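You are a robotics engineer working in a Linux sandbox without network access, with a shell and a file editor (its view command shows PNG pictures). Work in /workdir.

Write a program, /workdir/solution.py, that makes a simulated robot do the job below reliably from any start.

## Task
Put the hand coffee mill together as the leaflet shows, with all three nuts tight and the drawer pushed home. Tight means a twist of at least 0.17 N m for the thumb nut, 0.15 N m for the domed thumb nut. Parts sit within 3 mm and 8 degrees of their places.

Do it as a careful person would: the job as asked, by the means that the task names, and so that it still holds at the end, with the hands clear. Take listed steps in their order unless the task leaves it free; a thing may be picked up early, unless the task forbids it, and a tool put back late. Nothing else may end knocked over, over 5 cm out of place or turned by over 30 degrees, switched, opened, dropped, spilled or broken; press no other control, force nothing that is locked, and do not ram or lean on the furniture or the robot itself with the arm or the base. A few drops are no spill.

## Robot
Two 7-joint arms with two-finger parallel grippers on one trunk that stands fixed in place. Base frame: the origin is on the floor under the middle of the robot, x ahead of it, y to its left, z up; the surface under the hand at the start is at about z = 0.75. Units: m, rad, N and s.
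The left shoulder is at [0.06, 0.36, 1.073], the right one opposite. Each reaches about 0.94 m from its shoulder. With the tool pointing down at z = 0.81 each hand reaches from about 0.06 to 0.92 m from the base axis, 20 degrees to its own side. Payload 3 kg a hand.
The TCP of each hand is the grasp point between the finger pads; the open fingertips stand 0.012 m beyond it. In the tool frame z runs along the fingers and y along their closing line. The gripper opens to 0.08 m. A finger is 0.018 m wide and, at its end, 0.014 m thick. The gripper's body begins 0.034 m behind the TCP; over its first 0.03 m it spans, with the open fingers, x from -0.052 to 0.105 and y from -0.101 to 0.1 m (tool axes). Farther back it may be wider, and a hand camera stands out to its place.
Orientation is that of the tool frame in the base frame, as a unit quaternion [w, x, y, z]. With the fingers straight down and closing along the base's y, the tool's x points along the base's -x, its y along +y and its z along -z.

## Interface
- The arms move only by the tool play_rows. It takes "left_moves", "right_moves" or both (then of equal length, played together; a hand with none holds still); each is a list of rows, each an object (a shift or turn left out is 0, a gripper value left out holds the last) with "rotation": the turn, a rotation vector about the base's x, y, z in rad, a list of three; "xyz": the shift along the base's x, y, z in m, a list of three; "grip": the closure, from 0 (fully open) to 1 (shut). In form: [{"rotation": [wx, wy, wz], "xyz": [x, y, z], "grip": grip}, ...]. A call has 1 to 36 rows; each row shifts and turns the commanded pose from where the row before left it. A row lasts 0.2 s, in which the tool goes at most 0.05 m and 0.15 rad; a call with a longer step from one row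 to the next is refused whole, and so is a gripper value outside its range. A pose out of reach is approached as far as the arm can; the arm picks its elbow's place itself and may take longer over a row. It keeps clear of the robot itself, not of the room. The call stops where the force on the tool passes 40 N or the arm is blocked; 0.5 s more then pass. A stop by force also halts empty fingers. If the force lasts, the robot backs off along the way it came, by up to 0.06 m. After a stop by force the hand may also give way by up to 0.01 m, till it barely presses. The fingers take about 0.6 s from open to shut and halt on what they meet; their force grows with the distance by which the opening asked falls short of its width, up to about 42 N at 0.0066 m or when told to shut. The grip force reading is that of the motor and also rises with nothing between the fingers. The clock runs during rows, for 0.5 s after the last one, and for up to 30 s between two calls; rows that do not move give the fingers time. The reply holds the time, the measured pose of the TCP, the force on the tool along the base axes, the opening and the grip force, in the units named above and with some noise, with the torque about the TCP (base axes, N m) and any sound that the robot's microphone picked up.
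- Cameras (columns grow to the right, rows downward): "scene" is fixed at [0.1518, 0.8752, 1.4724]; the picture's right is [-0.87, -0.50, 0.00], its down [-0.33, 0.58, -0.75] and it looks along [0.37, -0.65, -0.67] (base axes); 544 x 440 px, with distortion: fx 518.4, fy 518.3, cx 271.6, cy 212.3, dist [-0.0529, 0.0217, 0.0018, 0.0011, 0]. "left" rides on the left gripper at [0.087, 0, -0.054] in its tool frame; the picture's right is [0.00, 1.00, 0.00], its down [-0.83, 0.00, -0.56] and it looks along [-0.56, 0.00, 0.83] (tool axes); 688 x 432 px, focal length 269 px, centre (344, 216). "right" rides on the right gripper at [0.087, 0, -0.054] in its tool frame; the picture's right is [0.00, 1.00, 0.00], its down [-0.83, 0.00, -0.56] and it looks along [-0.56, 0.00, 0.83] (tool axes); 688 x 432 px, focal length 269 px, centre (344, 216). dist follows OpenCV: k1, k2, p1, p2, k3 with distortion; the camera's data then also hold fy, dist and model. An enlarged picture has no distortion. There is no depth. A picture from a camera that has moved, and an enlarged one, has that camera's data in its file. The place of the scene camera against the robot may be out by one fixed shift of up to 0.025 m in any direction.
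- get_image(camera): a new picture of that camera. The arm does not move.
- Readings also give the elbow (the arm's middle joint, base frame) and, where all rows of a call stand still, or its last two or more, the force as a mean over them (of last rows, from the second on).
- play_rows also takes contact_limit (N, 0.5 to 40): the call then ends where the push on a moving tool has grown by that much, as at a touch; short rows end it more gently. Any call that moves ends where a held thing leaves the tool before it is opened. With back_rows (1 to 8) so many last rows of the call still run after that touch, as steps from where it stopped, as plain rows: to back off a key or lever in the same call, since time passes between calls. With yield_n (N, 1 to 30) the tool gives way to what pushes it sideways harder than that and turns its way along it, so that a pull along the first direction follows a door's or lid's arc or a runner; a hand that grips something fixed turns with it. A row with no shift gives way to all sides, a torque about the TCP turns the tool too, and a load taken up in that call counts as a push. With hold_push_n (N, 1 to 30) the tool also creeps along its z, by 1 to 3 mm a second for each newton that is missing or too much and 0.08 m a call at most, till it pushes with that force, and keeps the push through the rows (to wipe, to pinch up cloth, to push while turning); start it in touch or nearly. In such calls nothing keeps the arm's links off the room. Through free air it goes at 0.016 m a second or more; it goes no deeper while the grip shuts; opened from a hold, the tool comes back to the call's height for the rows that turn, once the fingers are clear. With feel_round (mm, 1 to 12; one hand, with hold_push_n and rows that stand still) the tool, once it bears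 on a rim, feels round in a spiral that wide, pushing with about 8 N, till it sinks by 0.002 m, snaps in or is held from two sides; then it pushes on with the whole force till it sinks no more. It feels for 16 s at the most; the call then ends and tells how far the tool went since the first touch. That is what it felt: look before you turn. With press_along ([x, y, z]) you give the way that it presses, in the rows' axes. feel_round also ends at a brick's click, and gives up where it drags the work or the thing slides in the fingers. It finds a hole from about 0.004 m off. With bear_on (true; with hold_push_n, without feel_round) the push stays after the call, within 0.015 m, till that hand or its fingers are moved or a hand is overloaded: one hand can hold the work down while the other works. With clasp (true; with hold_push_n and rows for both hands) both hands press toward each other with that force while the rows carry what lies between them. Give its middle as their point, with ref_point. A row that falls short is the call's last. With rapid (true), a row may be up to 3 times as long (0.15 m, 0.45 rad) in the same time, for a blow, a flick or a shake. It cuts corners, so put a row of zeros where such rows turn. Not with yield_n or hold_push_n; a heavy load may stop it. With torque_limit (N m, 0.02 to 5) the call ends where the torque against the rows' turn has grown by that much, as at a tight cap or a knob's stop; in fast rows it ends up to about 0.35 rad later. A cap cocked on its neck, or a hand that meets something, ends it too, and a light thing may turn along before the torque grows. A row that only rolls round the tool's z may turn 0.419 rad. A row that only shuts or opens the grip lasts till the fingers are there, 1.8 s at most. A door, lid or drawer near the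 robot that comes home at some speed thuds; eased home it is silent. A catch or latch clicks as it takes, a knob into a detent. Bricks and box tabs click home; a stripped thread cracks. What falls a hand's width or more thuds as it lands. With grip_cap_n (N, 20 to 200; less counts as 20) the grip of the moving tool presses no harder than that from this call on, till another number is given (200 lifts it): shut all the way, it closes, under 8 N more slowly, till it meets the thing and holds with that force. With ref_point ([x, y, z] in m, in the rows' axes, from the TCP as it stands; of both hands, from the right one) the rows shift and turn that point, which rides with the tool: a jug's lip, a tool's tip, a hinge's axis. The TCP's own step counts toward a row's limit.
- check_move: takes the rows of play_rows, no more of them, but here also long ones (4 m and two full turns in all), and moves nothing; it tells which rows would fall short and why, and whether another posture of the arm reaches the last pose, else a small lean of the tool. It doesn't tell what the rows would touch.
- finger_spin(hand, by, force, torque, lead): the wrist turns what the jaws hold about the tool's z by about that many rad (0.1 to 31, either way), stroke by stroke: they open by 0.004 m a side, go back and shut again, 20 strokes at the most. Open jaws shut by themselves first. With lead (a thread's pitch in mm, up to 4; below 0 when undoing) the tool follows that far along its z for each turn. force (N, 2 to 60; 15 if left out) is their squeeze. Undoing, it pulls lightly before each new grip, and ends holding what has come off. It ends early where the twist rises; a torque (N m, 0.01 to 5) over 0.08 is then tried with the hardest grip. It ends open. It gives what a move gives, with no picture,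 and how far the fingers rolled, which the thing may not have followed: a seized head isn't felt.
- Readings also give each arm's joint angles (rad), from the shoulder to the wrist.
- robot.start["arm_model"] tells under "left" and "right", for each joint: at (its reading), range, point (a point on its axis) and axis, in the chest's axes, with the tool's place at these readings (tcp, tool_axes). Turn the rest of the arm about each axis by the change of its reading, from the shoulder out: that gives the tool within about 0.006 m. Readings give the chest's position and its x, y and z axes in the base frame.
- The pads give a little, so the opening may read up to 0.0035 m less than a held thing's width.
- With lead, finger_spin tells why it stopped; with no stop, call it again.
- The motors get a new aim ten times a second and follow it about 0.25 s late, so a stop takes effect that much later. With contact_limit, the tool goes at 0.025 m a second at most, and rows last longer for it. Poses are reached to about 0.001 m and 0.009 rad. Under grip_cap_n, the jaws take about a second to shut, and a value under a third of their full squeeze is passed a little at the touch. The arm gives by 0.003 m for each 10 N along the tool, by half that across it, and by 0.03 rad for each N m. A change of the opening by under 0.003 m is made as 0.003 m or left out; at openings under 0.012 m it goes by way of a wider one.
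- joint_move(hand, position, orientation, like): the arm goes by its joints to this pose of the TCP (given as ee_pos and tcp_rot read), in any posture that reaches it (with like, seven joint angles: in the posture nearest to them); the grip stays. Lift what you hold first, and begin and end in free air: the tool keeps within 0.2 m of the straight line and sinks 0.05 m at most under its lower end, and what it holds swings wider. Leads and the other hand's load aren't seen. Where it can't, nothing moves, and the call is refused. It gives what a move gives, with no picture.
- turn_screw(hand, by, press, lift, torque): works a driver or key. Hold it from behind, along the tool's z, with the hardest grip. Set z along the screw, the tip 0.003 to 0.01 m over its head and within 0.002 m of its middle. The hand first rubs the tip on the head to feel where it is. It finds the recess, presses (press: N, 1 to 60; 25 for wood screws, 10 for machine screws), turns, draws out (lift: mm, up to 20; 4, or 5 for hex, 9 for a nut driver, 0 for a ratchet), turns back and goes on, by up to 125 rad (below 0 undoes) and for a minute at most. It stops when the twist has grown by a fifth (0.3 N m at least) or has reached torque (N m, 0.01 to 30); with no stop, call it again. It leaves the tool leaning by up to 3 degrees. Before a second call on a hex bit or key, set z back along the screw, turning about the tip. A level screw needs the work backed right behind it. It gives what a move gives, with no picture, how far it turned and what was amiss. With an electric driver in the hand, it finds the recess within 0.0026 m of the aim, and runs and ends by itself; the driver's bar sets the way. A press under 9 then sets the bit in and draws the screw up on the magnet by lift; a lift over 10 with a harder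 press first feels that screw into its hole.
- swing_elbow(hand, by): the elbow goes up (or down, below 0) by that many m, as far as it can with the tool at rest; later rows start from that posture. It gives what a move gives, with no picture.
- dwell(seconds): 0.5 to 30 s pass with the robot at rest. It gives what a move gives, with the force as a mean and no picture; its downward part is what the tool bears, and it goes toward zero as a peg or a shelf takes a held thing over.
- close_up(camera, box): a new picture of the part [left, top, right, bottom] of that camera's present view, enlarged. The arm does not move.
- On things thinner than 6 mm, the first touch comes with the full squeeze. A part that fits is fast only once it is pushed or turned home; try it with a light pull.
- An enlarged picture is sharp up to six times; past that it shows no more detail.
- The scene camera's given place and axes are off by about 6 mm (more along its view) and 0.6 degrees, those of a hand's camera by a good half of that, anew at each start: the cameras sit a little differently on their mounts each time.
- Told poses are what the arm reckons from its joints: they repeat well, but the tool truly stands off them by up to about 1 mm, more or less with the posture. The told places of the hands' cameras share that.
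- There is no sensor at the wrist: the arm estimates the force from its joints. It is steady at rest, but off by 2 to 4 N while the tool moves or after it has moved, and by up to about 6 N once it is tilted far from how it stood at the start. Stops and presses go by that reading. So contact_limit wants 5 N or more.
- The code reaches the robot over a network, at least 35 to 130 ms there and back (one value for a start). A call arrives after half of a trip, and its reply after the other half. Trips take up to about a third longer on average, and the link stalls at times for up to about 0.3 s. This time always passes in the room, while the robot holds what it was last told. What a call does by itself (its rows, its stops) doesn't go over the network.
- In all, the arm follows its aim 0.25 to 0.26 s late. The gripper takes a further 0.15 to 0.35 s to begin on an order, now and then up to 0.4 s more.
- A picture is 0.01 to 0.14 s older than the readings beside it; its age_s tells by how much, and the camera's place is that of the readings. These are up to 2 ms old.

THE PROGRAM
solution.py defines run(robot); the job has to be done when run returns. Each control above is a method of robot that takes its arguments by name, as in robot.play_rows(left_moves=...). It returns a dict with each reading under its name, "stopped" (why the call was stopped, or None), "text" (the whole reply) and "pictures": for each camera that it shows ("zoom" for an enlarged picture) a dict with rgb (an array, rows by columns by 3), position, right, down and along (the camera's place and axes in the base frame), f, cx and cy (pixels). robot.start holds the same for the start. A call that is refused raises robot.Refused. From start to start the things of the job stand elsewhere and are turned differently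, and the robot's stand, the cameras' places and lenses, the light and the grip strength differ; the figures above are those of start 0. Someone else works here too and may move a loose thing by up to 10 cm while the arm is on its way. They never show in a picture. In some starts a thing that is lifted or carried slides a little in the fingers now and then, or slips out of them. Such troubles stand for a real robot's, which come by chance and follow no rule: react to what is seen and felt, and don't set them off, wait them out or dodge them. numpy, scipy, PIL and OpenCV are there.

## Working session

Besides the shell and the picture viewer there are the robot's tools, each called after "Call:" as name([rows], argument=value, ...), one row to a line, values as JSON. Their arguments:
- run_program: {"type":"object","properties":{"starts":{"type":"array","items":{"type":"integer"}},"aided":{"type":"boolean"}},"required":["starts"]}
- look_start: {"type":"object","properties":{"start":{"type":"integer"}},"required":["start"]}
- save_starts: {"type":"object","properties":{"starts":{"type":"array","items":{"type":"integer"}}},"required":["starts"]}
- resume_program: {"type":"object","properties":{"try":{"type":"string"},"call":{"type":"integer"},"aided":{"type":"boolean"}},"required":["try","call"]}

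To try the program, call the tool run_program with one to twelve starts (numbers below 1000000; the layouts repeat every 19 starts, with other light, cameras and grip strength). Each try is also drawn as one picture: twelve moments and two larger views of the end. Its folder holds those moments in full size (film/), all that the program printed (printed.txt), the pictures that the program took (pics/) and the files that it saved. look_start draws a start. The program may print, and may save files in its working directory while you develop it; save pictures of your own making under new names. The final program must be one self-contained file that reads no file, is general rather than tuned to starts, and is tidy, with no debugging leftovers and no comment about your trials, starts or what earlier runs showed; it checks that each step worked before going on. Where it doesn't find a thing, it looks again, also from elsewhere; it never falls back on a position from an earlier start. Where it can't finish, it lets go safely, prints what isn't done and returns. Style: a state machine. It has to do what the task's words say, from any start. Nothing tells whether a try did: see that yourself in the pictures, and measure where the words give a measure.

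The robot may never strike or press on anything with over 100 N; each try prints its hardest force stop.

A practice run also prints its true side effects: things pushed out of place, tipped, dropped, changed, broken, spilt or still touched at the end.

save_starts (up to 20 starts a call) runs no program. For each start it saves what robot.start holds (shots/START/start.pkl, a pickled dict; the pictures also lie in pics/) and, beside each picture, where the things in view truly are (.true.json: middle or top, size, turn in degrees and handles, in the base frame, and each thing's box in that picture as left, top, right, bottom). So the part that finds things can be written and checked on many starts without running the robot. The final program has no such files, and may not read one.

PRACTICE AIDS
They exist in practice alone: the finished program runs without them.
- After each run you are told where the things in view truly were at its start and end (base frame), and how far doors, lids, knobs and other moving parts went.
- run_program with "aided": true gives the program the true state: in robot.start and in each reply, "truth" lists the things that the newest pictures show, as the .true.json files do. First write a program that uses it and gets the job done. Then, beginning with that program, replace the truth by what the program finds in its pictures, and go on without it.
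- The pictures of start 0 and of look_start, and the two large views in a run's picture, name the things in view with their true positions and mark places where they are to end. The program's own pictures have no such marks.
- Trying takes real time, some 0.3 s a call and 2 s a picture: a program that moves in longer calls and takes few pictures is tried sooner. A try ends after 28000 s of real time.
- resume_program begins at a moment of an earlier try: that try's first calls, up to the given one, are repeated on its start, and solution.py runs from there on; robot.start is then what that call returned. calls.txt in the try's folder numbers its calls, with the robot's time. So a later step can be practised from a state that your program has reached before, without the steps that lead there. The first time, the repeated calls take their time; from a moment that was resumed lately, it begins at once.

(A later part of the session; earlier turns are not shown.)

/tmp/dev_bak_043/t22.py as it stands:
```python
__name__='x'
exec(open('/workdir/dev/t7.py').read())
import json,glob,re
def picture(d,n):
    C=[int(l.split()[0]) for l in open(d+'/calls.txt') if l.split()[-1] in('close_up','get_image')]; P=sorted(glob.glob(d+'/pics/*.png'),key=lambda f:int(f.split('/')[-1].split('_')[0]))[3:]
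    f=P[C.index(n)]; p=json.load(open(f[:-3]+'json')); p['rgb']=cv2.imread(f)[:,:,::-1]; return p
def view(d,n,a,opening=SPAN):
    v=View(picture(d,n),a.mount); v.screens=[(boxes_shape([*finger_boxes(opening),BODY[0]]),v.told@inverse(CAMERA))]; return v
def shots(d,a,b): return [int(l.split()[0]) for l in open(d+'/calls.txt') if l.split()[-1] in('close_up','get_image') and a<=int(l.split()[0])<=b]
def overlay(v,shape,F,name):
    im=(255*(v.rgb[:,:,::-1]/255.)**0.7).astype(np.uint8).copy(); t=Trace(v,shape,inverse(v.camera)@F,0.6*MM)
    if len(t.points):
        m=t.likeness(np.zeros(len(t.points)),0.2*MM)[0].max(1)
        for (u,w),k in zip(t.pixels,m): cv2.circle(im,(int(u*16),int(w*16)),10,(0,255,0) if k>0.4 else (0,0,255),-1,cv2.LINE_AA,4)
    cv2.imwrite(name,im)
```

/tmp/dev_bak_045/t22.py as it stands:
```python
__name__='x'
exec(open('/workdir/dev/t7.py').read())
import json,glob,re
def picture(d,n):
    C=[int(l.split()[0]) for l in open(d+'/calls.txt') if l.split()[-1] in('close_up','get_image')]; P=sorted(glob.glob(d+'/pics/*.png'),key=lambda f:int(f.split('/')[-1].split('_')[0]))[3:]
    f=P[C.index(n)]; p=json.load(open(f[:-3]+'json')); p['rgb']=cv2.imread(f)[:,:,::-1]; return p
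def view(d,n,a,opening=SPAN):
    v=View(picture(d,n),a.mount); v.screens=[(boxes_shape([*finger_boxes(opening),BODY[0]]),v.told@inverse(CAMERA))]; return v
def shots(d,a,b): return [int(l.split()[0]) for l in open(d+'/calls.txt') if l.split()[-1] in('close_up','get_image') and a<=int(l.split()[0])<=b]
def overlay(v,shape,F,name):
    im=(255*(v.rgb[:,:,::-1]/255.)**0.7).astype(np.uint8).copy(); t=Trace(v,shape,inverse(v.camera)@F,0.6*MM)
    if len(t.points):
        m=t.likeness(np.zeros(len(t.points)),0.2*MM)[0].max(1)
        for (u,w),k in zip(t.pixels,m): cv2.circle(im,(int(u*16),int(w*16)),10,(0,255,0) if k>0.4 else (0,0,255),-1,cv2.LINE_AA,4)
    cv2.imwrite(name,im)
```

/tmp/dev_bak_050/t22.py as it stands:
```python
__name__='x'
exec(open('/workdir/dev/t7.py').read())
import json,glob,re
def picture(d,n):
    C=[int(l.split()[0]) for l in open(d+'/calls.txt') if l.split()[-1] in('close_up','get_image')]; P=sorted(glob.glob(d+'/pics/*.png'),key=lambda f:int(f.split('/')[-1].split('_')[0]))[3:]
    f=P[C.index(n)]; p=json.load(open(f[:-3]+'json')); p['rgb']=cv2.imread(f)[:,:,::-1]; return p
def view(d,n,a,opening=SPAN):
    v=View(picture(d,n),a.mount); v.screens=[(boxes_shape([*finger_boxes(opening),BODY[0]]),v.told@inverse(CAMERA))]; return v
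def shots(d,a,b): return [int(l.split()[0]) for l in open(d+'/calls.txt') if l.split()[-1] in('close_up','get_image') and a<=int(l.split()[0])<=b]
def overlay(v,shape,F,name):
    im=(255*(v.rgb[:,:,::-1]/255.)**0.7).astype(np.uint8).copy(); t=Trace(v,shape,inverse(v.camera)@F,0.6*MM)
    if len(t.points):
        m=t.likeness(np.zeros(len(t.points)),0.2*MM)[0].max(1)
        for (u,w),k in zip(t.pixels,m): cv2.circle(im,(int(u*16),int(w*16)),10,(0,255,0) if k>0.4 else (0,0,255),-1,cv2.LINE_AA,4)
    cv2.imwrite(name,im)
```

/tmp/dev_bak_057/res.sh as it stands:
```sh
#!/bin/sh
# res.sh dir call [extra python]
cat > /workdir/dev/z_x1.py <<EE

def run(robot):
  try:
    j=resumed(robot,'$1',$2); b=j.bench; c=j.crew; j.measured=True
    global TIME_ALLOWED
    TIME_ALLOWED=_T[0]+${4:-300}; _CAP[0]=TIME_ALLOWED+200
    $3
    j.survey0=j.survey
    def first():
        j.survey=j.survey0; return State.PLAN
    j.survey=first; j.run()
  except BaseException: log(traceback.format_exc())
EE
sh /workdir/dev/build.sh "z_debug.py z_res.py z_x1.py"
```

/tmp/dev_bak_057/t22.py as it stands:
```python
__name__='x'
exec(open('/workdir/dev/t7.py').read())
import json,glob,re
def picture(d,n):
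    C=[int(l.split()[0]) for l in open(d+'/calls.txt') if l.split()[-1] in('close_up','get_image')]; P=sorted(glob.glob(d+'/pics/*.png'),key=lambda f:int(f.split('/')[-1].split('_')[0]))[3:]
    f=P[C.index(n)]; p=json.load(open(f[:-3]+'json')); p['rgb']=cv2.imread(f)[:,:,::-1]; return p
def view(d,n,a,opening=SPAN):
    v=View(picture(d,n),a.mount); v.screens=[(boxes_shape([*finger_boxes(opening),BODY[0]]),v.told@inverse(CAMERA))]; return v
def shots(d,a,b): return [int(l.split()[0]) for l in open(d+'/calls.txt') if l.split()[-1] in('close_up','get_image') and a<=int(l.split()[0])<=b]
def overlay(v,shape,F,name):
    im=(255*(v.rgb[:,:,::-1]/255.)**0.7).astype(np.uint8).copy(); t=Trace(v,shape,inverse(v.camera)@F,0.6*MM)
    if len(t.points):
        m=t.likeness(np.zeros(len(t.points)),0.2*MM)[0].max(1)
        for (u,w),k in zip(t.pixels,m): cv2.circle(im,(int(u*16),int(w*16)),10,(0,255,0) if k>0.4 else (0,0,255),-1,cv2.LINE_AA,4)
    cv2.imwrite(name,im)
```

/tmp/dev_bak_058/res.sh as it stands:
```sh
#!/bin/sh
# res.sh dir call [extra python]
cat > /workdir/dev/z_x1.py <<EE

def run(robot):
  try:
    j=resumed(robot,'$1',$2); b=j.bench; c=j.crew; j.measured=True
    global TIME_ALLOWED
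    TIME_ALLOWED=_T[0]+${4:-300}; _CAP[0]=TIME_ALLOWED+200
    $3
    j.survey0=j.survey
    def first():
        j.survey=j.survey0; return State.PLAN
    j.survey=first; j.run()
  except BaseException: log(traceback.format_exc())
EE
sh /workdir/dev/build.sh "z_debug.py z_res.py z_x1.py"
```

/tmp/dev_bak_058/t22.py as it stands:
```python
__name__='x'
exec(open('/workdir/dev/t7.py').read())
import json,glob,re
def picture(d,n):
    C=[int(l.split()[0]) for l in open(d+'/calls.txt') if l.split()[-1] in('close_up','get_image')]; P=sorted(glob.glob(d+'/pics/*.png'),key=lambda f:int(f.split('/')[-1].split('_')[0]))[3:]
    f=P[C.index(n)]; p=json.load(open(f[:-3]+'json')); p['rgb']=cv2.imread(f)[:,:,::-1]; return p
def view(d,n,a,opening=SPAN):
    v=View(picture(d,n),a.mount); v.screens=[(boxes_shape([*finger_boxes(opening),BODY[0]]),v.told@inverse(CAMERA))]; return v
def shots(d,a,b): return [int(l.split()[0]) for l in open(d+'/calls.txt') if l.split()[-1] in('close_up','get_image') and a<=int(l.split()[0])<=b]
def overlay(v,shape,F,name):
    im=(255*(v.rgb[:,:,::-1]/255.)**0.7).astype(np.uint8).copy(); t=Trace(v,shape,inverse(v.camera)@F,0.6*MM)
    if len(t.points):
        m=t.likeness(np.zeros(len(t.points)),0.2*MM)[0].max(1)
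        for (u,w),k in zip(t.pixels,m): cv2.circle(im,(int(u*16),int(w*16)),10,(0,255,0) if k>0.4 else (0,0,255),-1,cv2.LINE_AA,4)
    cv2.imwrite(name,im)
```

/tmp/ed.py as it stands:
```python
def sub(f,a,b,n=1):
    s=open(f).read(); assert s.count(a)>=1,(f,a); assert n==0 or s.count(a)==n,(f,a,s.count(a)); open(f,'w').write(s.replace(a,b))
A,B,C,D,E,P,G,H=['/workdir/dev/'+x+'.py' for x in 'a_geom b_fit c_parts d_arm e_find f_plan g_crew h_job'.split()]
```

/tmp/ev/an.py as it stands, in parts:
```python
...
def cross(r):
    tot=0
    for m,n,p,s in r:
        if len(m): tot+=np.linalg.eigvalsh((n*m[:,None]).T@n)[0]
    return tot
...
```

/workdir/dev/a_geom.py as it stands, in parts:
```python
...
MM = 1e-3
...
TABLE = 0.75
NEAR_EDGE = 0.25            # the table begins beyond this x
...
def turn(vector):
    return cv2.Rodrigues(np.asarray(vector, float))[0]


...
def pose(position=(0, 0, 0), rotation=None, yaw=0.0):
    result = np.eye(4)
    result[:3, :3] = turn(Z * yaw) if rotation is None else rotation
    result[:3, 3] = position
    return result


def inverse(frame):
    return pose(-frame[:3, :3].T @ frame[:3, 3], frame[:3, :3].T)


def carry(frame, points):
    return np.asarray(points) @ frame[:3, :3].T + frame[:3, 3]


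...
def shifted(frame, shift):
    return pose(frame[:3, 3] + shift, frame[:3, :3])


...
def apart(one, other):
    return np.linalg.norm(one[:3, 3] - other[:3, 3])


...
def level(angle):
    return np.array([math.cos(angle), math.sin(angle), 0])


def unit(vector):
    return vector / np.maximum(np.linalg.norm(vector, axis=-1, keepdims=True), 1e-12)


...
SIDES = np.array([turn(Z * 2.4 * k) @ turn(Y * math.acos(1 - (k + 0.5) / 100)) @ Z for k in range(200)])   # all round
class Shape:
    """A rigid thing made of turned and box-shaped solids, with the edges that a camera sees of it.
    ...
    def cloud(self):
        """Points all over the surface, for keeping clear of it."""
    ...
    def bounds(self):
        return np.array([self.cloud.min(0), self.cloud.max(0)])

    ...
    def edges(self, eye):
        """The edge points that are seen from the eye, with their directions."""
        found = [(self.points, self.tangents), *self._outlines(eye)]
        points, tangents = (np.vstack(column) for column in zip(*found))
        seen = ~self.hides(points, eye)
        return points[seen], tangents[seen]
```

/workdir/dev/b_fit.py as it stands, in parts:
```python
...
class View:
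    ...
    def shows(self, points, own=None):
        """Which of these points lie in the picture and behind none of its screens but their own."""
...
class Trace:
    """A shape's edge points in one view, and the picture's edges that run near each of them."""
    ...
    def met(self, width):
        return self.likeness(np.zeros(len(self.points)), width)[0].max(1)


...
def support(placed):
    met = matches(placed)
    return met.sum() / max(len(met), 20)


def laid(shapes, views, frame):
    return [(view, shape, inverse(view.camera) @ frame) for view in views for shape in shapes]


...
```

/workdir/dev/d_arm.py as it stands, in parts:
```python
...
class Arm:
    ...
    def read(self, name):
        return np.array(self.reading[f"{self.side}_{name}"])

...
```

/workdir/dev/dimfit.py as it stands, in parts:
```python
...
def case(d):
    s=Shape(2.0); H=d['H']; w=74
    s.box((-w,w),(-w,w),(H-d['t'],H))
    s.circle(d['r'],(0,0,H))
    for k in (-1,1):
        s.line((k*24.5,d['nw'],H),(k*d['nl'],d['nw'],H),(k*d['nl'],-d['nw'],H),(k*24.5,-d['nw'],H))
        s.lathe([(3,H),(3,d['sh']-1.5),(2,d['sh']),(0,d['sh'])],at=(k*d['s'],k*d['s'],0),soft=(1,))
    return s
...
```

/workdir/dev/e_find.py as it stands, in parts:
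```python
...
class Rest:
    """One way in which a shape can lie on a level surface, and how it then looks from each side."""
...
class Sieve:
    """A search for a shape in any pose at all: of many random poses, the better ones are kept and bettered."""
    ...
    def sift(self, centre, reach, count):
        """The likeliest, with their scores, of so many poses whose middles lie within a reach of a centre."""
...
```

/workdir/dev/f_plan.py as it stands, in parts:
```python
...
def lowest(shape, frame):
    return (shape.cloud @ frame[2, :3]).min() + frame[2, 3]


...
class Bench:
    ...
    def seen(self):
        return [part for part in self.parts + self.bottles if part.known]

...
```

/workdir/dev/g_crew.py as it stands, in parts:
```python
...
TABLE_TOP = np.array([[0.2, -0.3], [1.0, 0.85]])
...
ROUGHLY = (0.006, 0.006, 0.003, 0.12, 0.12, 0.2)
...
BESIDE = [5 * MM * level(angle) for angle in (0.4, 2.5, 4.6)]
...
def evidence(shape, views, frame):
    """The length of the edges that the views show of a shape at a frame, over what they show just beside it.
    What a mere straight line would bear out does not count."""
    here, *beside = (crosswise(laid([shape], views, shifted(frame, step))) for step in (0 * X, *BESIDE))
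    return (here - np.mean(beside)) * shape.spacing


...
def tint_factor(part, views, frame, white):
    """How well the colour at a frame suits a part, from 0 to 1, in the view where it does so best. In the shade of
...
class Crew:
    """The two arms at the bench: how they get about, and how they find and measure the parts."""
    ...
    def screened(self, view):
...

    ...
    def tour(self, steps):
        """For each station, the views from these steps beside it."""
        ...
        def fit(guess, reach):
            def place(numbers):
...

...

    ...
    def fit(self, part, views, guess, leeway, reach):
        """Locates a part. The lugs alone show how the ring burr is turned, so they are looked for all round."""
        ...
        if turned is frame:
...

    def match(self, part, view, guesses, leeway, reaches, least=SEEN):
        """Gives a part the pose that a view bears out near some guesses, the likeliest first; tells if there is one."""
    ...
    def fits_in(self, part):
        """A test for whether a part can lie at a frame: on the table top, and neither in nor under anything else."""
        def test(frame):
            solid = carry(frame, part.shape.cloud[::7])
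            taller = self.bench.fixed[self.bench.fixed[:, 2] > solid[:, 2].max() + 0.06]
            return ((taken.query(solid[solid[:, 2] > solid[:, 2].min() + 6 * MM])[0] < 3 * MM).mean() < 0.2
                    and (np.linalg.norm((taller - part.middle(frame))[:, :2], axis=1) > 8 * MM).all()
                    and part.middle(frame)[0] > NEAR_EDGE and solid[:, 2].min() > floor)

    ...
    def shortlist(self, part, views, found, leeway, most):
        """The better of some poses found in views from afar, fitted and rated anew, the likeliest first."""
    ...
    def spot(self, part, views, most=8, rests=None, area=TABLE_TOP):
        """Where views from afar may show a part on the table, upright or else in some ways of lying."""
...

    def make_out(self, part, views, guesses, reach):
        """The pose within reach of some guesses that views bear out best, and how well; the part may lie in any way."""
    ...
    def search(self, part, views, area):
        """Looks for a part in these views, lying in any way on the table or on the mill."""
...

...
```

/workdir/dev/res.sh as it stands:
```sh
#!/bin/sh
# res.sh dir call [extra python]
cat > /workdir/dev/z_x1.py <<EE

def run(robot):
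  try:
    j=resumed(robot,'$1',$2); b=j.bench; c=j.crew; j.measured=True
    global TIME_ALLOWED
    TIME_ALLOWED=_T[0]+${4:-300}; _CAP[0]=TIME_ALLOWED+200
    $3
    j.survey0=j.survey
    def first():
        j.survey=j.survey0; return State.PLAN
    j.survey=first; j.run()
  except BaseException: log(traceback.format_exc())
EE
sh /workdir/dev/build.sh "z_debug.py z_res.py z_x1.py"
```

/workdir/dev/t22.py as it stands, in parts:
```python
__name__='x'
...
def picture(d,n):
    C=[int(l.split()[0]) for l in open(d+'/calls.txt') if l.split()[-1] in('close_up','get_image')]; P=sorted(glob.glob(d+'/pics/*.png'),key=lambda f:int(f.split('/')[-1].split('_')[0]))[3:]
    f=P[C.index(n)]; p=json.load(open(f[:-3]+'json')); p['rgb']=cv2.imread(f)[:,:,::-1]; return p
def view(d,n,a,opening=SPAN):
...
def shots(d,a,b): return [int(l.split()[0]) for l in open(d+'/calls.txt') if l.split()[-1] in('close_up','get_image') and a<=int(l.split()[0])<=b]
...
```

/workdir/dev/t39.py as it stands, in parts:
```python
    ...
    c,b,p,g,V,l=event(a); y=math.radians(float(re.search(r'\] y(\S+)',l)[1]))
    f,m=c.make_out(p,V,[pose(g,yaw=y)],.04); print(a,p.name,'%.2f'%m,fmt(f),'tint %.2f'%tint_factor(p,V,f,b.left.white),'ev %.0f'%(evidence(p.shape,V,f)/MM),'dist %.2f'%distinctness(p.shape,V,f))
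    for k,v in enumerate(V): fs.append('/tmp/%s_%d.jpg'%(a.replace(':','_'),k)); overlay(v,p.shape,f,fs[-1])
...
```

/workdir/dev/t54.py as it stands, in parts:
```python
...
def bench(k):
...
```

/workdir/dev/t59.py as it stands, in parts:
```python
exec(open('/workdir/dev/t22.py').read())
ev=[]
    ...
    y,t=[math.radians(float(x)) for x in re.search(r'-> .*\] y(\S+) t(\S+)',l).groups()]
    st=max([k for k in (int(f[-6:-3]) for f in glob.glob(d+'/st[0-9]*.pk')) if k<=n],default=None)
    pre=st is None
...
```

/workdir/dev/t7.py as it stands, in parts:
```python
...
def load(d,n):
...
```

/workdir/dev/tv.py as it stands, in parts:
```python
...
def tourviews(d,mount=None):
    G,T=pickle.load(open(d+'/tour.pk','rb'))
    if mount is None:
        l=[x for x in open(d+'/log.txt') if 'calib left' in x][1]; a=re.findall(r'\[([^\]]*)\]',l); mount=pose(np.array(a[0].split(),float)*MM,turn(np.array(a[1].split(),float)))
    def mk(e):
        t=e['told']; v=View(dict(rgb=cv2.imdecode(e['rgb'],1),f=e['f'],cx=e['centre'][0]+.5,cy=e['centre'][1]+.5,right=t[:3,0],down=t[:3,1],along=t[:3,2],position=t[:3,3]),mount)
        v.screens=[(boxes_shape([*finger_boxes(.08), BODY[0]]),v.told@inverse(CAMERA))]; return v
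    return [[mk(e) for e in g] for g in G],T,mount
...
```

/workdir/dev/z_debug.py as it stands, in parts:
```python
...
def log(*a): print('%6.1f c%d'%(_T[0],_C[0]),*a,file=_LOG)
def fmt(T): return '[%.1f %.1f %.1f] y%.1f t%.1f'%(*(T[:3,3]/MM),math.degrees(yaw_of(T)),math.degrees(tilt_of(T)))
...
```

View /tmp/m.png

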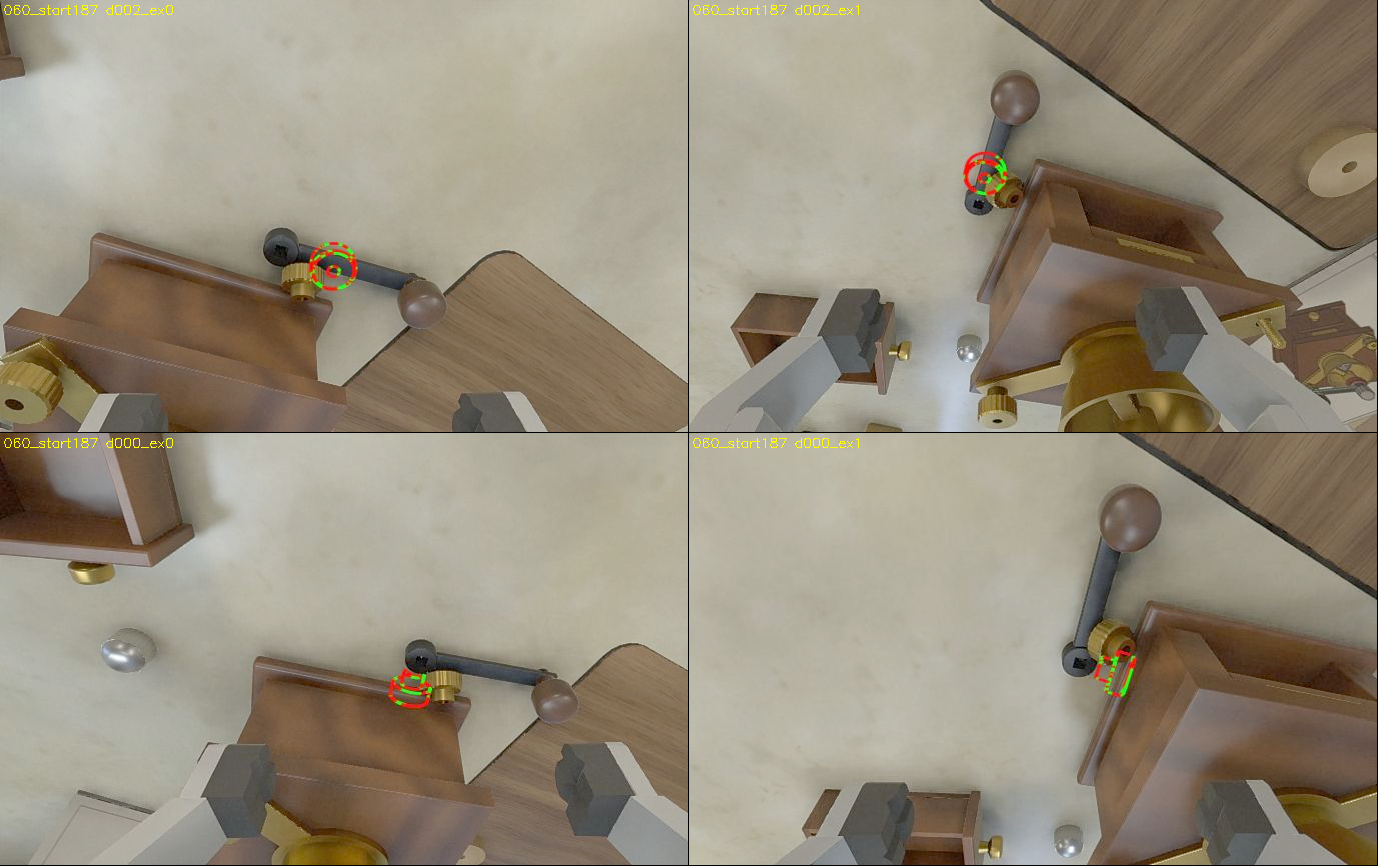

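```bash
cd /workdir; sed -n '/^class Shape/,$p' dev/a_geom.py; cat > /tmp/t.py <<'EOF'
exec(open('/workdir/dev/t22.py').read())
def picture(d,n):
    C=[int(l.split()[0]) for l in open(d+'/calls.txt') if l.split()[-1] in('close_up','get_image') and int(l.split()[0])>274]; P=sorted(glob.glob(d+'/pics/*.png'),key=lambda f:int(f.split('/')[-1].split('_')[0]))
    P=P[len(P)-len(C):]
    f=P[C.index(n)]; p=json.load(open(f[:-3]+'json')); p['rgb']=cv2.imread(f)[:,:,::-1]; return p
d='runs/060_start187'
c,b=load(d,320); p=b.nuts[1]; p.known=False
F=pickle.load(open('/tmp/F187.pk','rb'))
free=c.fits_in(p)
def info(F,V):
    solid=carry(F,p.shape.cloud[::7]); taken=cKDTree(np.vstack([one.cloud for one in b.seen() if one is not p]))
    hi=solid[solid[:,2]>solid[:,2].min()+6*MM]
    print(fmt(F),'free',free(F),'near share %.2f'%(taken.query(hi)[0]<3*MM).mean(),len(hi),'tint %.2f'%tint_factor(p,V,F,b.left.white),'sup %.2f'%support(laid([p.shape],V,F)),'low %.1f'%((lowest(p.shape,F)-TABLE)/MM),'ev %.0f'%(evidence(p.shape,V,F)/MM))
for S in ((280,282),(295,297)):
    V=[c.screened(view(d,k,b.left)) for k in S]
    for a in np.arange(0,6.3,.8):
        G,m=c.fit(p,V,F@pose(yaw=a),ROUGHLY,8*MM); info(G,V)
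EOF
python3 /tmp/t.py
```

```text
class Shape:
    """A rigid thing made of turned and box-shaped solids, with the edges that a camera sees of it.

    Measures are given in mm and kept in m.
    """

    def __init__(self, spacing=1.0):
        self.spacing = spacing * MM
        self.points, self.tangents = np.zeros((0, 3)), np.zeros((0, 3))
        self.lathes, self.boxes = [], []

    def _add(self, points, tangents):
        self.points = np.vstack([self.points, points])
        self.tangents = np.vstack([self.tangents, np.broadcast_to(tangents, points.shape)])
        return self

    def _shares(self, length, least=2):
        count = max(least, int(length / self.spacing))
        return (np.arange(count) + 0.5) / count

    def _ring(self, radius, height):
        angle = 2 * math.pi * self._shares(2 * math.pi * radius, 12)
        out = np.stack([np.cos(angle), np.sin(angle), 0 * angle], 1)
        return out * radius + Z * height, np.cross(Z, out)

    def line(self, *corners):
        for a, b in pairwise(np.array(corners) * MM):
            self._add(a + np.outer(self._shares(np.linalg.norm(b - a)), b - a), unit(b - a))
        return self

    def circle(self, radius, at):
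        points, tangents = self._ring(radius * MM, 0)
        return self._add(points + np.array(at) * MM, tangents)

    def box(self, xs, ys, zs, edges=True):
        self.boxes.append(np.sort([xs, ys, zs]).T * MM)
        if edges:
            for z in zs:
                self.line(*[(xs[i], ys[j], z) for i, j in ((0, 0), (0, 1), (1, 1), (1, 0), (0, 0))])
            for x in xs:
                for y in ys:
                    self.line((x, y, zs[0]), (x, y, zs[1]))
        return self

    def lathe(self, profile, at=(0, 0, 0), rotation=None, soft=()):
        """A turned solid from its (radius, height) corners; the soft ones show only in outline."""
        frame = pose(np.array(at) * MM, rotation)
        profile = np.array(profile) * MM
        self.lathes.append((frame, profile, soft))
        for i, (radius, height) in enumerate(profile):
            closes = i == len(profile) - 1 and np.allclose(profile[0], profile[-1])
            if radius > 0 and i not in soft and not closes:
                points, tangents = self._ring(radius, height)
                self._add(carry(frame, points), tangents @ frame[:3, :3].T)
        return self

    def _outlines(self, eye):
        """Where the sight lines from the eye graze the turned solids."""
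        for frame, profile, soft in self.lathes:
            e = carry(inverse(frame), eye)
            far, bearing = max(math.hypot(e[0], e[1]), 1e-9), math.atan2(e[1], e[0])
            rise, flare = np.diff(profile[:, 1]), np.diff(profile[:, 0])
            for (r, z), dr, dz in zip(profile, flare, rise):
                cosine = (r + dr / dz * (e[2] - z)) / far if abs(dz) > 0.4 * MM else 2
                for angle in (bearing + s * math.acos(cosine) for s in (-1, 1) if abs(cosine) < 1):
                    along = level(angle) * dr + Z * dz
                    points = level(angle) * r + Z * z + np.outer(self._shares(math.hypot(dr, dz), 1), along)
                    yield carry(frame, points), np.tile(frame[:3, :3] @ unit(along), (len(points), 1))
            for i in soft:
                points, tangents = self._ring(*profile[i])
                out, sight = np.cross(tangents, Z), e - points
                before, after = (((out * rise[k] - Z * flare[k]) * sight).sum(1) for k in (i - 1, i))
                grazed = before * after < 0
                yield carry(frame, points[grazed]), tangents[grazed] @ frame[:3, :3].T

    @cached_property
    def cloud(self):
        """Points all over the surface, for keeping clear of it."""
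        gap, patches = 3 * max(self.spacing, 1.6 * MM), []
        for low, high in self.boxes:
            ticks = [np.linspace(a, b, 2 + int((b - a) / gap)) for a, b in zip(low, high)]
            grid = np.stack(np.meshgrid(*ticks), -1).reshape(-1, 3)
            patches.append(grid[((grid == low) | (grid == high)).any(1)])
        for frame, profile, _ in self.lathes:
            for a, b in pairwise(profile):
                for radius, height in np.linspace(a, b, 2 + int(np.linalg.norm(b - a) / gap))[1:]:
                    angle = np.linspace(0, 2 * math.pi, 6 + int(2 * math.pi * radius / gap), endpoint=False)
                    ring = np.stack([radius * np.cos(angle), radius * np.sin(angle), height + 0 * angle], 1)
                    patches.append(carry(frame, ring))
        return np.vstack(patches)

    @cached_property
    def creases(self):
        """Points along the edges of its boxes, even those that are too faint for fitting."""
        return np.vstack([np.zeros((0, 3)), *(Shape(1.5).box(*box.T / MM).points for box in self.boxes)])

    @cached_property
    def bounds(self):
        return np.array([self.cloud.min(0), self.cloud.max(0)])

    @cached_property
    def looks(self):
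        """For each of the sides, some of the edge points seen from there, about its middle, and their directions."""
        middle = self.bounds.mean(0)
        looks = (np.array(self.edges(middle + 0.35 * side)) - [[middle], [0 * X]] for side in SIDES)
        return np.array([look[:, np.linspace(0, look.shape[1] - 1, 64).astype(int)] for look in looks], np.float32)

    def hides(self, points, eye):
        """Which of the points this shape hides from the eye."""
        middle, radius = self.bounds.mean(0), np.linalg.norm(np.ptp(self.bounds, axis=0)) / 2
        hidden = np.linalg.norm(np.cross(unit(eye - points), middle - eye), axis=1) < radius
        if hidden.any():
            hidden[hidden] = self._blocks(points[hidden], eye)
        return hidden

    def _blocks(self, points, eye):
        skin = 0.6 * MM
        ways = unit(eye - points)
        reach = np.linalg.norm(eye - points, axis=1)
        hidden = np.zeros(len(points), bool)
        with np.errstate(divide="ignore", invalid="ignore"):
            for low, high in self.boxes:
                a, b = (low + 0.05 * MM - points) / ways, (high - 0.05 * MM - points) / ways
                enter, leave = np.minimum(a, b).max(1), np.maximum(a, b).min(1)
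                hidden |= (leave > np.maximum(enter, skin)) & (enter < reach)
            for frame, profile, _ in self.lathes:
                o, d = carry(inverse(frame), points), ways @ frame[:3, :3]
                oo, od, dd = ((u[:, :2] * v[:, :2]).sum(1) for u, v in ((o, o), (o, d), (d, d)))
                for (r0, z0), (r1, z1) in pairwise(profile):
                    if abs(z1 - z0) < 1e-6:
                        t = (z0 - o[:, 2]) / d[:, 2]
                        r = np.sqrt(oo + 2 * t * od + t * t * dd)
                        hidden |= (t > skin) & (t < reach) & ((r - r0) * (r - r1) < 0)
                        continue
                    slope = (r1 - r0) / (z1 - z0)
                    r, dr = r0 + slope * (o[:, 2] - z0), slope * d[:, 2]
                    a, b, c = dd - dr * dr, od - r * dr, oo - r * r
                    root = np.sqrt(b * b - a * c)
                    for t in ((-b - root) / a, (-b + root) / a):
                        z = o[:, 2] + t * d[:, 2]
                        hidden |= (t > skin) & (t < reach) & ((z - z0) * (z - z1) < 0)
        return hidden

    def edges(self, eye):
        """The edge points that are seen from the eye, with their directions."""
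        found = [(self.points, self.tangents), *self._outlines(eye)]
        points, tangents = (np.vstack(column) for column in zip(*found))
        seen = ~self.hides(points, eye)
        return points[seen], tangents[seen]
[499.7 325.3 773.0] yaw -58.7 tilt 146.18 free True near share 0.12 24 tint 1.00 sup 0.64 low 1.7 ev 63
[499.7 325.3 773.0] yaw -99.4 tilt 146.13 free True near share 0.15 26 tint 1.00 sup 0.64 low 1.7 ev 63
[499.7 325.3 773.0] yaw -151.2 tilt 146.19 free True near share 0.00 23 tint 1.00 sup 0.64 low 1.7 ev 63
[499.7 325.3 773.0] yaw 158.4 tilt 146.15 free True near share 0.11 27 tint 0.99 sup 0.64 low 1.7 ev 63
[499.7 325.3 773.0] yaw 118.5 tilt 146.09 free True near share 0.08 24 tint 1.00 sup 0.64 low 1.7 ev 63
[499.7 325.3 773.0] yaw 77.2 tilt 146.21 free True near share 0.16 25 tint 0.99 sup 0.64 low 1.7 ev 64
[499.7 325.3 773.0] yaw 24.8 tilt 146.22 free True near share 0.08 26 tint 0.95 sup 0.64 low 1.7 ev 63
[499.7 325.3 773.0] yaw -24.8 tilt 146.15 free True near share 0.00 23 tint 0.99 sup 0.64 low 1.7 ev 63
[500.6 325.2 771.1] yaw -57.9 tilt 146.63 free True near share 0.12 24 tint 0.99 sup 0.61 low -0.2 ev 64
[500.6 325.2 771.2] yaw -99.0 tilt 146.77 free True near share 0.19 26 tint 1.00 sup 0.61 low -0.2 ev 65
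[500.6 325.2 771.2] yaw -150.7 tilt 146.74 free True near share 0.04 23 tint 0.99 sup 0.61 low -0.2 ev 64
[500.6 325.2 771.1] yaw 159.2 tilt 146.61 free False near share 0.26 27 tint 1.00 sup 0.61 low -0.2 ev 66
[500.6 325.2 771.2] yaw 119.3 tilt 146.77 free True near share 0.12 24 tint 1.00 sup 0.61 low -0.2 ev 66
[500.6 325.2 771.2] yaw 77.6 tilt 146.78 free True near share 0.12 25 tint 1.00 sup 0.61 low -0.2 ev 65
[500.6 325.2 771.1] yaw 25.2 tilt 146.63 free False near share 0.23 26 tint 1.00 sup 0.61 low -0.2 ev 66
[500.6 325.2 771.1] yaw -24.0 tilt 146.66 free True near share 0.04 23 tint 1.00 sup 0.61 low -0.2 ev 65
```

```bash
cd /workdir; cat > dev/t60.py <<'EOF'
exec(open('/workdir/dev/t22.py').read())
R_={e['tag']:e for e in pickle.load(open('/tmp/ev/out0.pk','rb'))+pickle.load(open('/tmp/ev/out1.pk','rb'))}
F187=pickle.load(open('/tmp/F187.pk','rb'))
cases=[]
for d in sorted(glob.glob('runs/04[356]_start*')+glob.glob('runs/05[06789]_start*')):
    L=open(d+'/log.txt').read().split('\n'); state=None; pend=[]; begin=0; wide=[]
    kinds={int(l.split()[0]):l.split()[-1] for l in open(d+'/calls.txt')}
    for l in L:
        w=l.split()
        if len(w)<3 or not re.match(r'c\d+$',w[1]): continue
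        n=int(w[1][1:])
        if w[2].isupper() and w[2] not in('SETBACK','REFUSED'):
            state=w[2]
            if state=='FIND': begin=n
            if state in('GRASP',): pend=[]
        if state=='FIND' and w[2]=='spot' and w[3]!='case':
            name=re.search(r'spot (.*?) -?\d\.\d\d',l); 
            if name: pend.append((name[1],n,[k for k in shots(d,begin+1,n)]))
            begin=n
        if state=='FIND' and w[2]=='make_out':
            begin=n; e=R_.get('%s_%d'%(d[5:],n))
            good=e and e['met']>.5 and e['ev']>120
            F=e['F'] if good else F187 if d.endswith('059_start187') and n>290 else None
            if F is not None:
                name=re.search(r'make_out d\d+ (.*) met',l)[1]
                for nm,k,S in pend:
                    if nm==name: cases.append(dict(d=d,n=k,name=nm,F=F,S=S,kinds=[kinds[s] for s in S]))
                pend=[]
pickle.dump(cases,open('/tmp/ev/cases.pk','wb'))
for c in cases: print(c['d'][5:],c['n'],c['name'][:7],fmt(c['F']),''.join(k[0] for k in c['kinds']))
EOF
python3 dev/t60.py
```

```text
046_start128 358 second  [398.5 317.0 768.4] yaw -117.2 tilt 179.41 cccccgg
046_start133 323 second  [541.1 709.0 762.2] yaw 79.3 tilt 89.71 cccccg
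046_start133 355 second  [541.1 709.0 762.2] yaw 79.3 tilt 89.71 gg
046_start133 379 second  [541.1 709.0 762.2] yaw 79.3 tilt 89.71 gggggg
058_start173 431 domed n [759.1 92.0 763.0] yaw 73.8 tilt 88.67 cccccgg
059_start187 291 second  [500.0 325.2 773.0] yaw -59.5 tilt 146.99 cccccg
059_start187 322 second  [500.0 325.2 773.0] yaw -59.5 tilt 146.99 cccccgg
059_start187 346 second  [500.0 325.2 773.0] yaw -59.5 tilt 146.99 gggggg
059_start187 366 second  [500.0 325.2 773.0] yaw -59.5 tilt 146.99 gggggg
059_start187 435 second  [500.0 325.2 773.0] yaw -59.5 tilt 146.99 gggggg
059_start187 460 second  [500.0 325.2 773.0] yaw -59.5 tilt 146.99 gggggg
059_start187 480 second  [500.0 325.2 773.0] yaw -59.5 tilt 146.99 gggggg
059_start187 496 second  [500.0 325.2 773.0] yaw -59.5 tilt 146.99 gggggg
059_start187 573 second  [500.0 325.2 773.0] yaw -59.5 tilt 146.99 gggggg
059_start187 585 second  [500.0 325.2 773.0] yaw -59.5 tilt 146.99 gggggg
059_start187 609 second  [500.0 325.2 773.0] yaw -59.5 tilt 146.99 gggggg
059_start187 634 second  [500.0 325.2 773.0] yaw -59.5 tilt 146.99 gggggg
059_start187 701 second  [500.0 325.2 773.0] yaw -59.5 tilt 146.99 gggggg
059_start187 726 second  [500.0 325.2 773.0] yaw -59.5 tilt 146.99 gggggg
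```

```bash
cd /workdir; cat > dev/t61.py <<'EOF'
# search evaluation: variant k of m
exec(open('/workdir/dev/t22.py').read())
LAM=float(sys.argv[1])
def picks(shape,eye,count):
    points,tangents=shape.edges(eye)
    if LAM>50: some=np.linspace(0,len(points)-1,count).astype(int); return points[some],tangents[some]
    runs=np.cross(tangents,unit(points-eye)); spread=runs.T@runs/len(runs)+LAM*np.eye(3)
    w=np.cumsum((runs@np.linalg.inv(spread)*runs).sum(1)); some=np.searchsorted(w,(np.arange(count)+.5)/count*w[-1])
    return points[some],tangents[some]
def look(self,slant,side):
    key = (min(round(slant / 0.25), 4), round(side / (math.pi / 8)) % 16)
    if key not in self._looks:
        eye = turn(Z * key[1] * math.pi / 8) @ turn(Y * max(0.25 * key[0], 0.05)) @ Z * 0.45
        points, tangents = picks(self.shape,carry(inverse(self.frame), eye),56)
        self._looks[key] = carry(self.frame, points), tangents @ self.frame[:3, :3].T
    return self._looks[key]
Rest.look=look
def looks(self):
    middle = self.bounds.mean(0)
    return np.array([np.array(picks(self,middle+.35*side,64))-[[middle],[0*X]] for side in SIDES],np.float32)
Shape.looks=cached_property(looks); Shape.looks.__set_name__(Shape,'looks')
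def fits_in(self, part):
    def test(frame):
        solid = carry(frame, part.shape.cloud[::len(part.shape.cloud)//300+1])
        taller = self.bench.fixed[self.bench.fixed[:, 2] > solid[:, 2].max() + 0.06]
        return ((taken.query(solid[solid[:, 2] > solid[:, 2].min() + 6 * MM])[0] < 3 * MM).mean() < 0.25
                and (np.linalg.norm((taller - part.middle(frame))[:, :2], axis=1) > 8 * MM).all()
                and part.middle(frame)[0] > NEAR_EDGE and solid[:, 2].min() > floor)
    floor = TABLE - (4 if self.bench.left.calibrated else 20) * MM
    taken = cKDTree(np.vstack([np.zeros((1, 3)), *(one.cloud for one in self.bench.seen() if one is not part)]))
    return test
Crew.fits_in=fits_in
def shares(shape,V,F):
    a=b_=c_=n=0; d_=e_=0
    for v,s,rel in laid([shape],V,F):
        T=Trace(v,s,rel,.6*MM)
        if len(T.points)<3: continue
        m=T.met(.2*MM); N=T.normals; w=(N@np.linalg.inv(N.T@N/len(N)+.05*np.eye(2))*N).sum(1); w/=w.mean()
        a+=m.sum(); b_+=(m*w).sum(); n+=len(m); d_+=np.linalg.eigvalsh(N.T*m@N)[0]; e_+=np.linalg.eigvalsh(N.T@N)[0]
    return np.array([a/max(n,20),b_/max(n,20),d_/max(e_,10)])
def dists(p,V,F,white):
    showing = sum(view.shows(carry(F, p.shape.points[::9])).mean() > 0.3 for view in V)
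    return (shares(p.shape,V,F)-np.mean([shares(p.shape,V,shifted(F,s)) for s in BESIDE],0))*min(showing/2,1)*tint_factor(p,V,F,white)
def setup(cs):
    d,n=cs['d'],cs['n']; st=max(k for k in (int(f[-6:-3]) for f in glob.glob(d+'/st[0-9]*.pk')) if k<=n)
    c,b=load(d,st); p=next(p for p in b.parts if p.name==cs['name']); last=p.frame; p.known=False
    S=cs['S']; table=cs['kinds']==['get_image']*6
    if not table and len(S)>2: S=S[:4]+S[5:]
    V=[c.screened(view(d,k,b.left)) for k in S]
    if table:
        G=pickle.load(open(d+'/tour.pk','rb'))[0]
        P=sorted(glob.glob(d+'/pics/*.png'),key=lambda f:int(f.split('/')[-1].split('_')[0]))
        first=[view(d,k,b.left) for k in shots(d,0,60)[:18]]
        for v in V: v.earlier=min(first,key=lambda o:apart(o.told,v.told))
        area=TABLE_TOP
    else: area=p.middle(last)[:2]+[[-.216],[.216]] if last is not None else TABLE_TOP
    return c,b,p,V,area
if __name__=='x' and len(sys.argv)<3:
  for cs in pickle.load(open('/tmp/ev/cases.pk','rb')):
    if len(cs['S'])<3: continue
    t0=time.time(); c,b,p,V,area=setup(cs)
    spots = c.spot(p, V, 14, p.rests, area)
    rm = Sieve(p.shape, V, c.perches).sift(b.case.middle(), 0.16, 300000)
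    spots+=c.shortlist(p, V, rm, ROUGHLY, 12)
    D=np.array([dists(p,V,F,b.left.white) for s,F in spots]); ok=np.array([np.linalg.norm(p.middle(F)-p.middle(cs['F']))<.03 for s,F in spots])
    print(cs['d'][5:],cs['n'],''.join(k[0] for k in cs['kinds']),'true',D[ok].max(0).round(2) if ok.any() else None,'false',D[~ok].max(0).round(2),'at truth',dists(p,V,cs['F'],b.left.white).round(2),'%.0fs'%(time.time()-t0),flush=True)
EOF
export OMP_NUM_THREADS=1; (timeout 570 python3 dev/t61.py 99 > /tmp/ev/s99.txt 2>&1 &  timeout 570 python3 dev/t61.py 0.05 > /tmp/ev/s05.txt 2>&1; wait); cat /tmp/ev/s99.txt; echo; cat /tmp/ev/s05.txt
```

```text
046_start128 358 cccccgg true [0.34 0.34 0.37] false [0.1  0.09 0.08] at truth [0.27 0.28 0.26] 18s
046_start133 323 cccccg true None false [0.18 0.13 0.08] at truth [0. 0. 0.] 16s
046_start133 379 gggggg true [0.47 0.48 0.55] false [0.12 0.08 0.09] at truth [0.41 0.43 0.5 ] 26s
058_start173 431 cccccgg true [0.48 0.48 0.52] false [0.21 0.23 0.3 ] at truth [0.43 0.43 0.48] 20s
059_start187 291 cccccg true [0.35 0.35 0.33] false [0.11 0.1  0.13] at truth [0.24 0.24 0.26] 17s
059_start187 322 cccccgg true [0.18 0.18 0.23] false [0.15 0.12 0.08] at truth [0.23 0.23 0.22] 19s
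059_start187 346 gggggg true [0.23 0.23 0.23] false [0.15 0.12 0.07] at truth [0.14 0.14 0.17] 26s
059_start187 366 gggggg true [0.17 0.17 0.23] false [0.13 0.09 0.05] at truth [0.18 0.18 0.15] 27s
059_start187 435 gggggg true [0.19 0.19 0.22] false [0.15 0.12 0.09] at truth [0.2  0.2  0.21] 26s
059_start187 460 gggggg true [0.23 0.22 0.24] false [0.14 0.11 0.05] at truth [0.18 0.18 0.17] 28s
059_start187 480 gggggg true [0.26 0.26 0.28] false [0.11 0.08 0.09] at truth [0.2  0.2  0.21] 24s
059_start187 496 gggggg true [0.21 0.2  0.22] false [0.16 0.13 0.11] at truth [0.15 0.16 0.18] 24s
059_start187 573 gggggg true [0.22 0.22 0.2 ] false [0.1  0.08 0.06] at truth [0.12 0.13 0.17] 24s
059_start187 585 gggggg true [0.22 0.22 0.27] false [0.15 0.11 0.09] at truth [0.21 0.21 0.19] 25s
059_start187 609 gggggg true [0.21 0.21 0.22] false [0.17 0.12 0.12] at truth [0.17 0.17 0.17] 25s
059_start187 634 gggggg true [0.23 0.23 0.26] false [0.12 0.1  0.07] at truth [0.18 0.19 0.21] 25s
059_start187 701 gggggg true [0.23 0.22 0.32] false [0.15 0.13 0.09] at truth [0.2  0.2  0.16] 25s
059_start187 726 gggggg true [0.18 0.18 0.2 ] false [0.16 0.12 0.07] at truth [0.2  0.21 0.21] 25s

046_start128 358 cccccgg true [0.34 0.34 0.37] false [0.08 0.09 0.09] at truth [0.27 0.28 0.26] 21s
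046_start133 323 cccccg true None false [0.13 0.12 0.07] at truth [0. 0. 0.] 16s
046_start133 379 gggggg true [0.47 0.47 0.54] false [0.15 0.14 0.11] at truth [0.41 0.43 0.5 ] 25s
058_start173 431 cccccgg true [0.47 0.48 0.52] false [0.18 0.13 0.15] at truth [0.43 0.43 0.48] 17s
059_start187 291 cccccg true [0.35 0.35 0.33] false [0.12 0.12 0.12] at truth [0.24 0.24 0.26] 17s
059_start187 322 cccccgg true [0.29 0.29 0.27] false [0.18 0.15 0.11] at truth [0.23 0.23 0.22] 20s
059_start187 346 gggggg true [0.28 0.28 0.33] false [0.13 0.1  0.08] at truth [0.14 0.14 0.17] 26s
059_start187 366 gggggg true [0.17 0.17 0.19] false [0.16 0.12 0.06] at truth [0.18 0.18 0.15] 27s
059_start187 435 gggggg true [0.26 0.26 0.3 ] false [0.18 0.12 0.12] at truth [0.2  0.2  0.21] 26s
059_start187 460 gggggg true [0.25 0.25 0.26] false [0.15 0.11 0.07] at truth [0.18 0.18 0.17] 26s
059_start187 480 gggggg true [0.26 0.26 0.28] false [0.12 0.1  0.07] at truth [0.2  0.2  0.21] 25s
059_start187 496 gggggg true [0.21 0.2  0.22] false [0.12 0.09 0.1 ] at truth [0.15 0.16 0.18] 25s
059_start187 573 gggggg true [0.22 0.22 0.21] false [0.12 0.09 0.07] at truth [0.12 0.13 0.17] 24s
059_start187 585 gggggg true [0.22 0.21 0.22] false [0.16 0.13 0.07] at truth [0.21 0.21 0.19] 25s
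059_start187 609 gggggg true [0.21 0.21 0.22] false [0.13 0.13 0.11] at truth [0.17 0.17 0.17] 25s
059_start187 634 gggggg true [0.23 0.23 0.26] false [0.11 0.09 0.13] at truth [0.18 0.19 0.21] 25s
059_start187 701 gggggg true [0.23 0.22 0.22] false [0.15 0.13 0.07] at truth [0.2  0.2  0.16] 25s
059_start187 726 gggggg true [0.18 0.18 0.2 ] false [0.18 0.13 0.09] at truth [0.2  0.21 0.21] 25s
```

```bash
cd /workdir; cat > dev/t62.py <<'EOF'
exec(open('/workdir/dev/t61.py').read())
R_=sorted(pickle.load(open('/tmp/ev/out0.pk','rb'))+pickle.load(open('/tmp/ev/out1.pk','rb')),key=lambda e:(e['tag'].rsplit('_',1)[0],int(e['tag'].rsplit('_',1)[1])))
F187=pickle.load(open('/tmp/F187.pk','rb'))
E=[e for e,nx in zip(R_,R_[1:]) if nx['tag'].rsplit('_',1)[0]==e['tag'].rsplit('_',1)[0] and 0<int(nx['tag'].rsplit('_',1)[1])-int(e['tag'].rsplit('_',1)[1])<8 and nx['met']>.48 and nx['ev']>112 and nx['name']==e['name']]
E=[(e['tag'],e['name'],nx['F']) for e,nx in zip(R_,R_[1:]) if any(e is x for x in E)]+[('059_start187_%d'%n,'second thumb nut',F187) for n in (280,295,303,500)]
rng=np.random.default_rng(1)
for tag,name,F in E:
    off=level(rng.uniform(0,6.3))*rng.uniform(.02,.05); yaw=rng.uniform(0,6.3)
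    if name in('hopper','drawer') and rng.random()<.6: continue
    d='runs/'+tag.rsplit('_',1)[0]; n=int(tag.rsplit('_',1)[1])
    S=[int(f[-6:-3]) for f in glob.glob(d+'/st[0-9]*.pk')]; st=max([k for k in S if k<=n],default=min(S))
    c,b=load(d,st); p=next(p for p in b.parts if p.name==name); p.known=False
    V=[c.screened(view(d,k,b.left)) for k in shots(d,n-10,n)[-2:]]
    g=pose((0,0,TABLE),yaw=yaw); g=shifted(g,(p.middle(F)+off-p.middle(g))*(1,1,0))
    t0=time.time(); G,m=c.make_out(p,V,[g],.07); ev=evidence(p.shape,V,G)
    ok=np.linalg.norm(p.middle(G)-p.middle(F))<.006
    print(tag,name[:6].strip(),'OK' if ok else 'MISS','%.2f'%m,'ev %.0f'%(ev/MM),'ang %.0f'%math.degrees(math.acos(np.clip(G[:3,2]@F[:3,2],-1,1))),'sup at truth %.2f'%support(laid([p.shape],V,F)),'%.0fs'%(time.time()-t0),flush=True)
EOF
export OMP_NUM_THREADS=1; (timeout 575 python3 dev/t62.py 99 x > /tmp/ev/w99.txt 2>&1 &  timeout 575 python3 dev/t62.py 0.05 x > /tmp/ev/w05.txt 2>&1; wait); for f in /tmp/ev/w99.txt /tmp/ev/w05.txt; do echo $f $(grep -c OK $f) $(grep -c MISS $f); grep -v " OK " $f; done
```

```text
/tmp/ev/w99.txt 108 0
/tmp/ev/w05.txt 109 1
045_start115_421 domed MISS 0.36 ev 24 ang 2 sup at truth 0.46 3s
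```

```bash
cd /workdir; tail -4 /tmp/ev/w99.txt; tail -4 /tmp/ev/w05.txt; cat > /tmp/e3.py <<'EOF'
exec(open('/tmp/ed.py').read())
sub(G,'solid = carry(frame, part.shape.cloud[::7])','solid = carry(frame, part.shape.cloud[::len(part.shape.cloud) // 300 + 1])')
sub(G,'[0] < 3 * MM).mean() < 0.2\n','[0] < 3 * MM).mean() < 0.25\n')
EOF
python3 /tmp/e3.py; sed -n '/def fits_in/,/return test/p' dev/g_crew.py; sh dev/res.sh 059_start187 274 pass 1100
```

```text
058_start178_54 domed OK 0.63 ev 70 ang 2 sup at truth 0.60 4s
058_start178_73 domed OK 0.69 ev 85 ang 2 sup at truth 0.62 3s
058_start178_92 domed OK 0.69 ev 83 ang 1 sup at truth 0.61 3s
058_start178_169 ring b OK 0.61 ev 247 ang 1 sup at truth 0.57 12s
058_start178_92 domed OK 0.69 ev 83 ang 1 sup at truth 0.61 3s
058_start178_169 ring b OK 0.61 ev 247 ang 1 sup at truth 0.57 12s
058_start178_453 crank OK 0.70 ev 103 ang 0 sup at truth 0.66 5s
058_start178_472 crank OK 0.69 ev 160 ang 1 sup at truth 0.66 5s
    def fits_in(self, part):
        """A test for whether a part can lie at a frame: on the table top, and neither in nor under anything else."""
        def test(frame):
            solid = carry(frame, part.shape.cloud[::len(part.shape.cloud) // 300 + 1])
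            taller = self.bench.fixed[self.bench.fixed[:, 2] > solid[:, 2].max() + 0.06]
            return ((taken.query(solid[solid[:, 2] > solid[:, 2].min() + 6 * MM])[0] < 3 * MM).mean() < 0.25
                    and (np.linalg.norm((taller - part.middle(frame))[:, :2], axis=1) > 8 * MM).all()
                    and part.middle(frame)[0] > NEAR_EDGE and solid[:, 2].min() > floor)

        floor = TABLE - (4 if self.bench.left.calibrated else 20) * MM
        taken = cKDTree(np.vstack([np.zeros((1, 3)), *(one.cloud for one in self.bench.seen() if one is not part)]))
        return test
```

Call:
resume_program(try="059_start187", call=274)

```text
start 187: the program ran to its end; ended at 1409 s after 479 calls; force stops 0; side effects: none; picture: runs/061_start187/film.png
truly, at the start (base frame, m): mill case middle [0.653, 0.303, 0.802], turned 76.0 degrees; burr spindle middle [0.355, 0.458, 0.808], turned -89.0 degrees; ring burr middle [0.497, 0.45, 0.765], turned 160.0 degrees; hopper middle [0.698, 0.569, 0.777], turned 93.0 degrees; thrust collar middle [0.567, 0.679, 0.754], turned -122.0 degrees; crank middle [0.475, 0.343, 0.769], turned 109.0 degrees; grounds drawer middle [0.453, 0.094, 0.771], turned 115.0 degrees; thumb nut middle [0.466, 0.243, 0.759], turned 15.0 degrees; thumb nut middle [0.364, 0.329, 0.759], turned -167.0 degrees; domed thumb nut middle [0.573, 0.138, 0.76], turned 171.0 degrees; vanilla syrup middle [0.578, -0.115, 0.816], turned -84.0 degrees; mint syrup middle [0.508, -0.19, 0.816], turned -87.0 degrees; cherry syrup middle [0.668, -0.195, 0.816], turned -98.0 degrees; mill leaflet middle [0.862, 0.325, 0.883], turned -92.0 degrees
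truly, at the end (base frame, m): mill case middle [0.607, 0.304, 0.802], turned -164.0 degrees; burr spindle middle [0.607, 0.303, 0.862], turned 99.0 degrees; ring burr middle [0.606, 0.303, 0.832], turned -163.0 degrees; hopper middle [0.607, 0.303, 0.864], turned 61.0 degrees; thrust collar middle [0.607, 0.303, 0.895], turned 141.0 degrees; crank middle [0.564, 0.291, 0.918], turned -165.0 degrees; grounds drawer middle [0.602, 0.323, 0.783], turned -164.0 degrees; thumb nut middle [0.647, 0.375, 0.85], turned 40.0 degrees; thumb nut middle [0.567, 0.232, 0.85], turned 99.0 degrees; domed thumb nut middle [0.606, 0.303, 0.919], turned 103.0 degrees; syrup stand middle [0.563, -0.38, 0.767], turned -90.0 degrees
second thumb nut: no hand could take it as it lay
second thumb nut: the part slipped out of the fingers
collar: the part slipped out of the fingers
The mill is put together.
```

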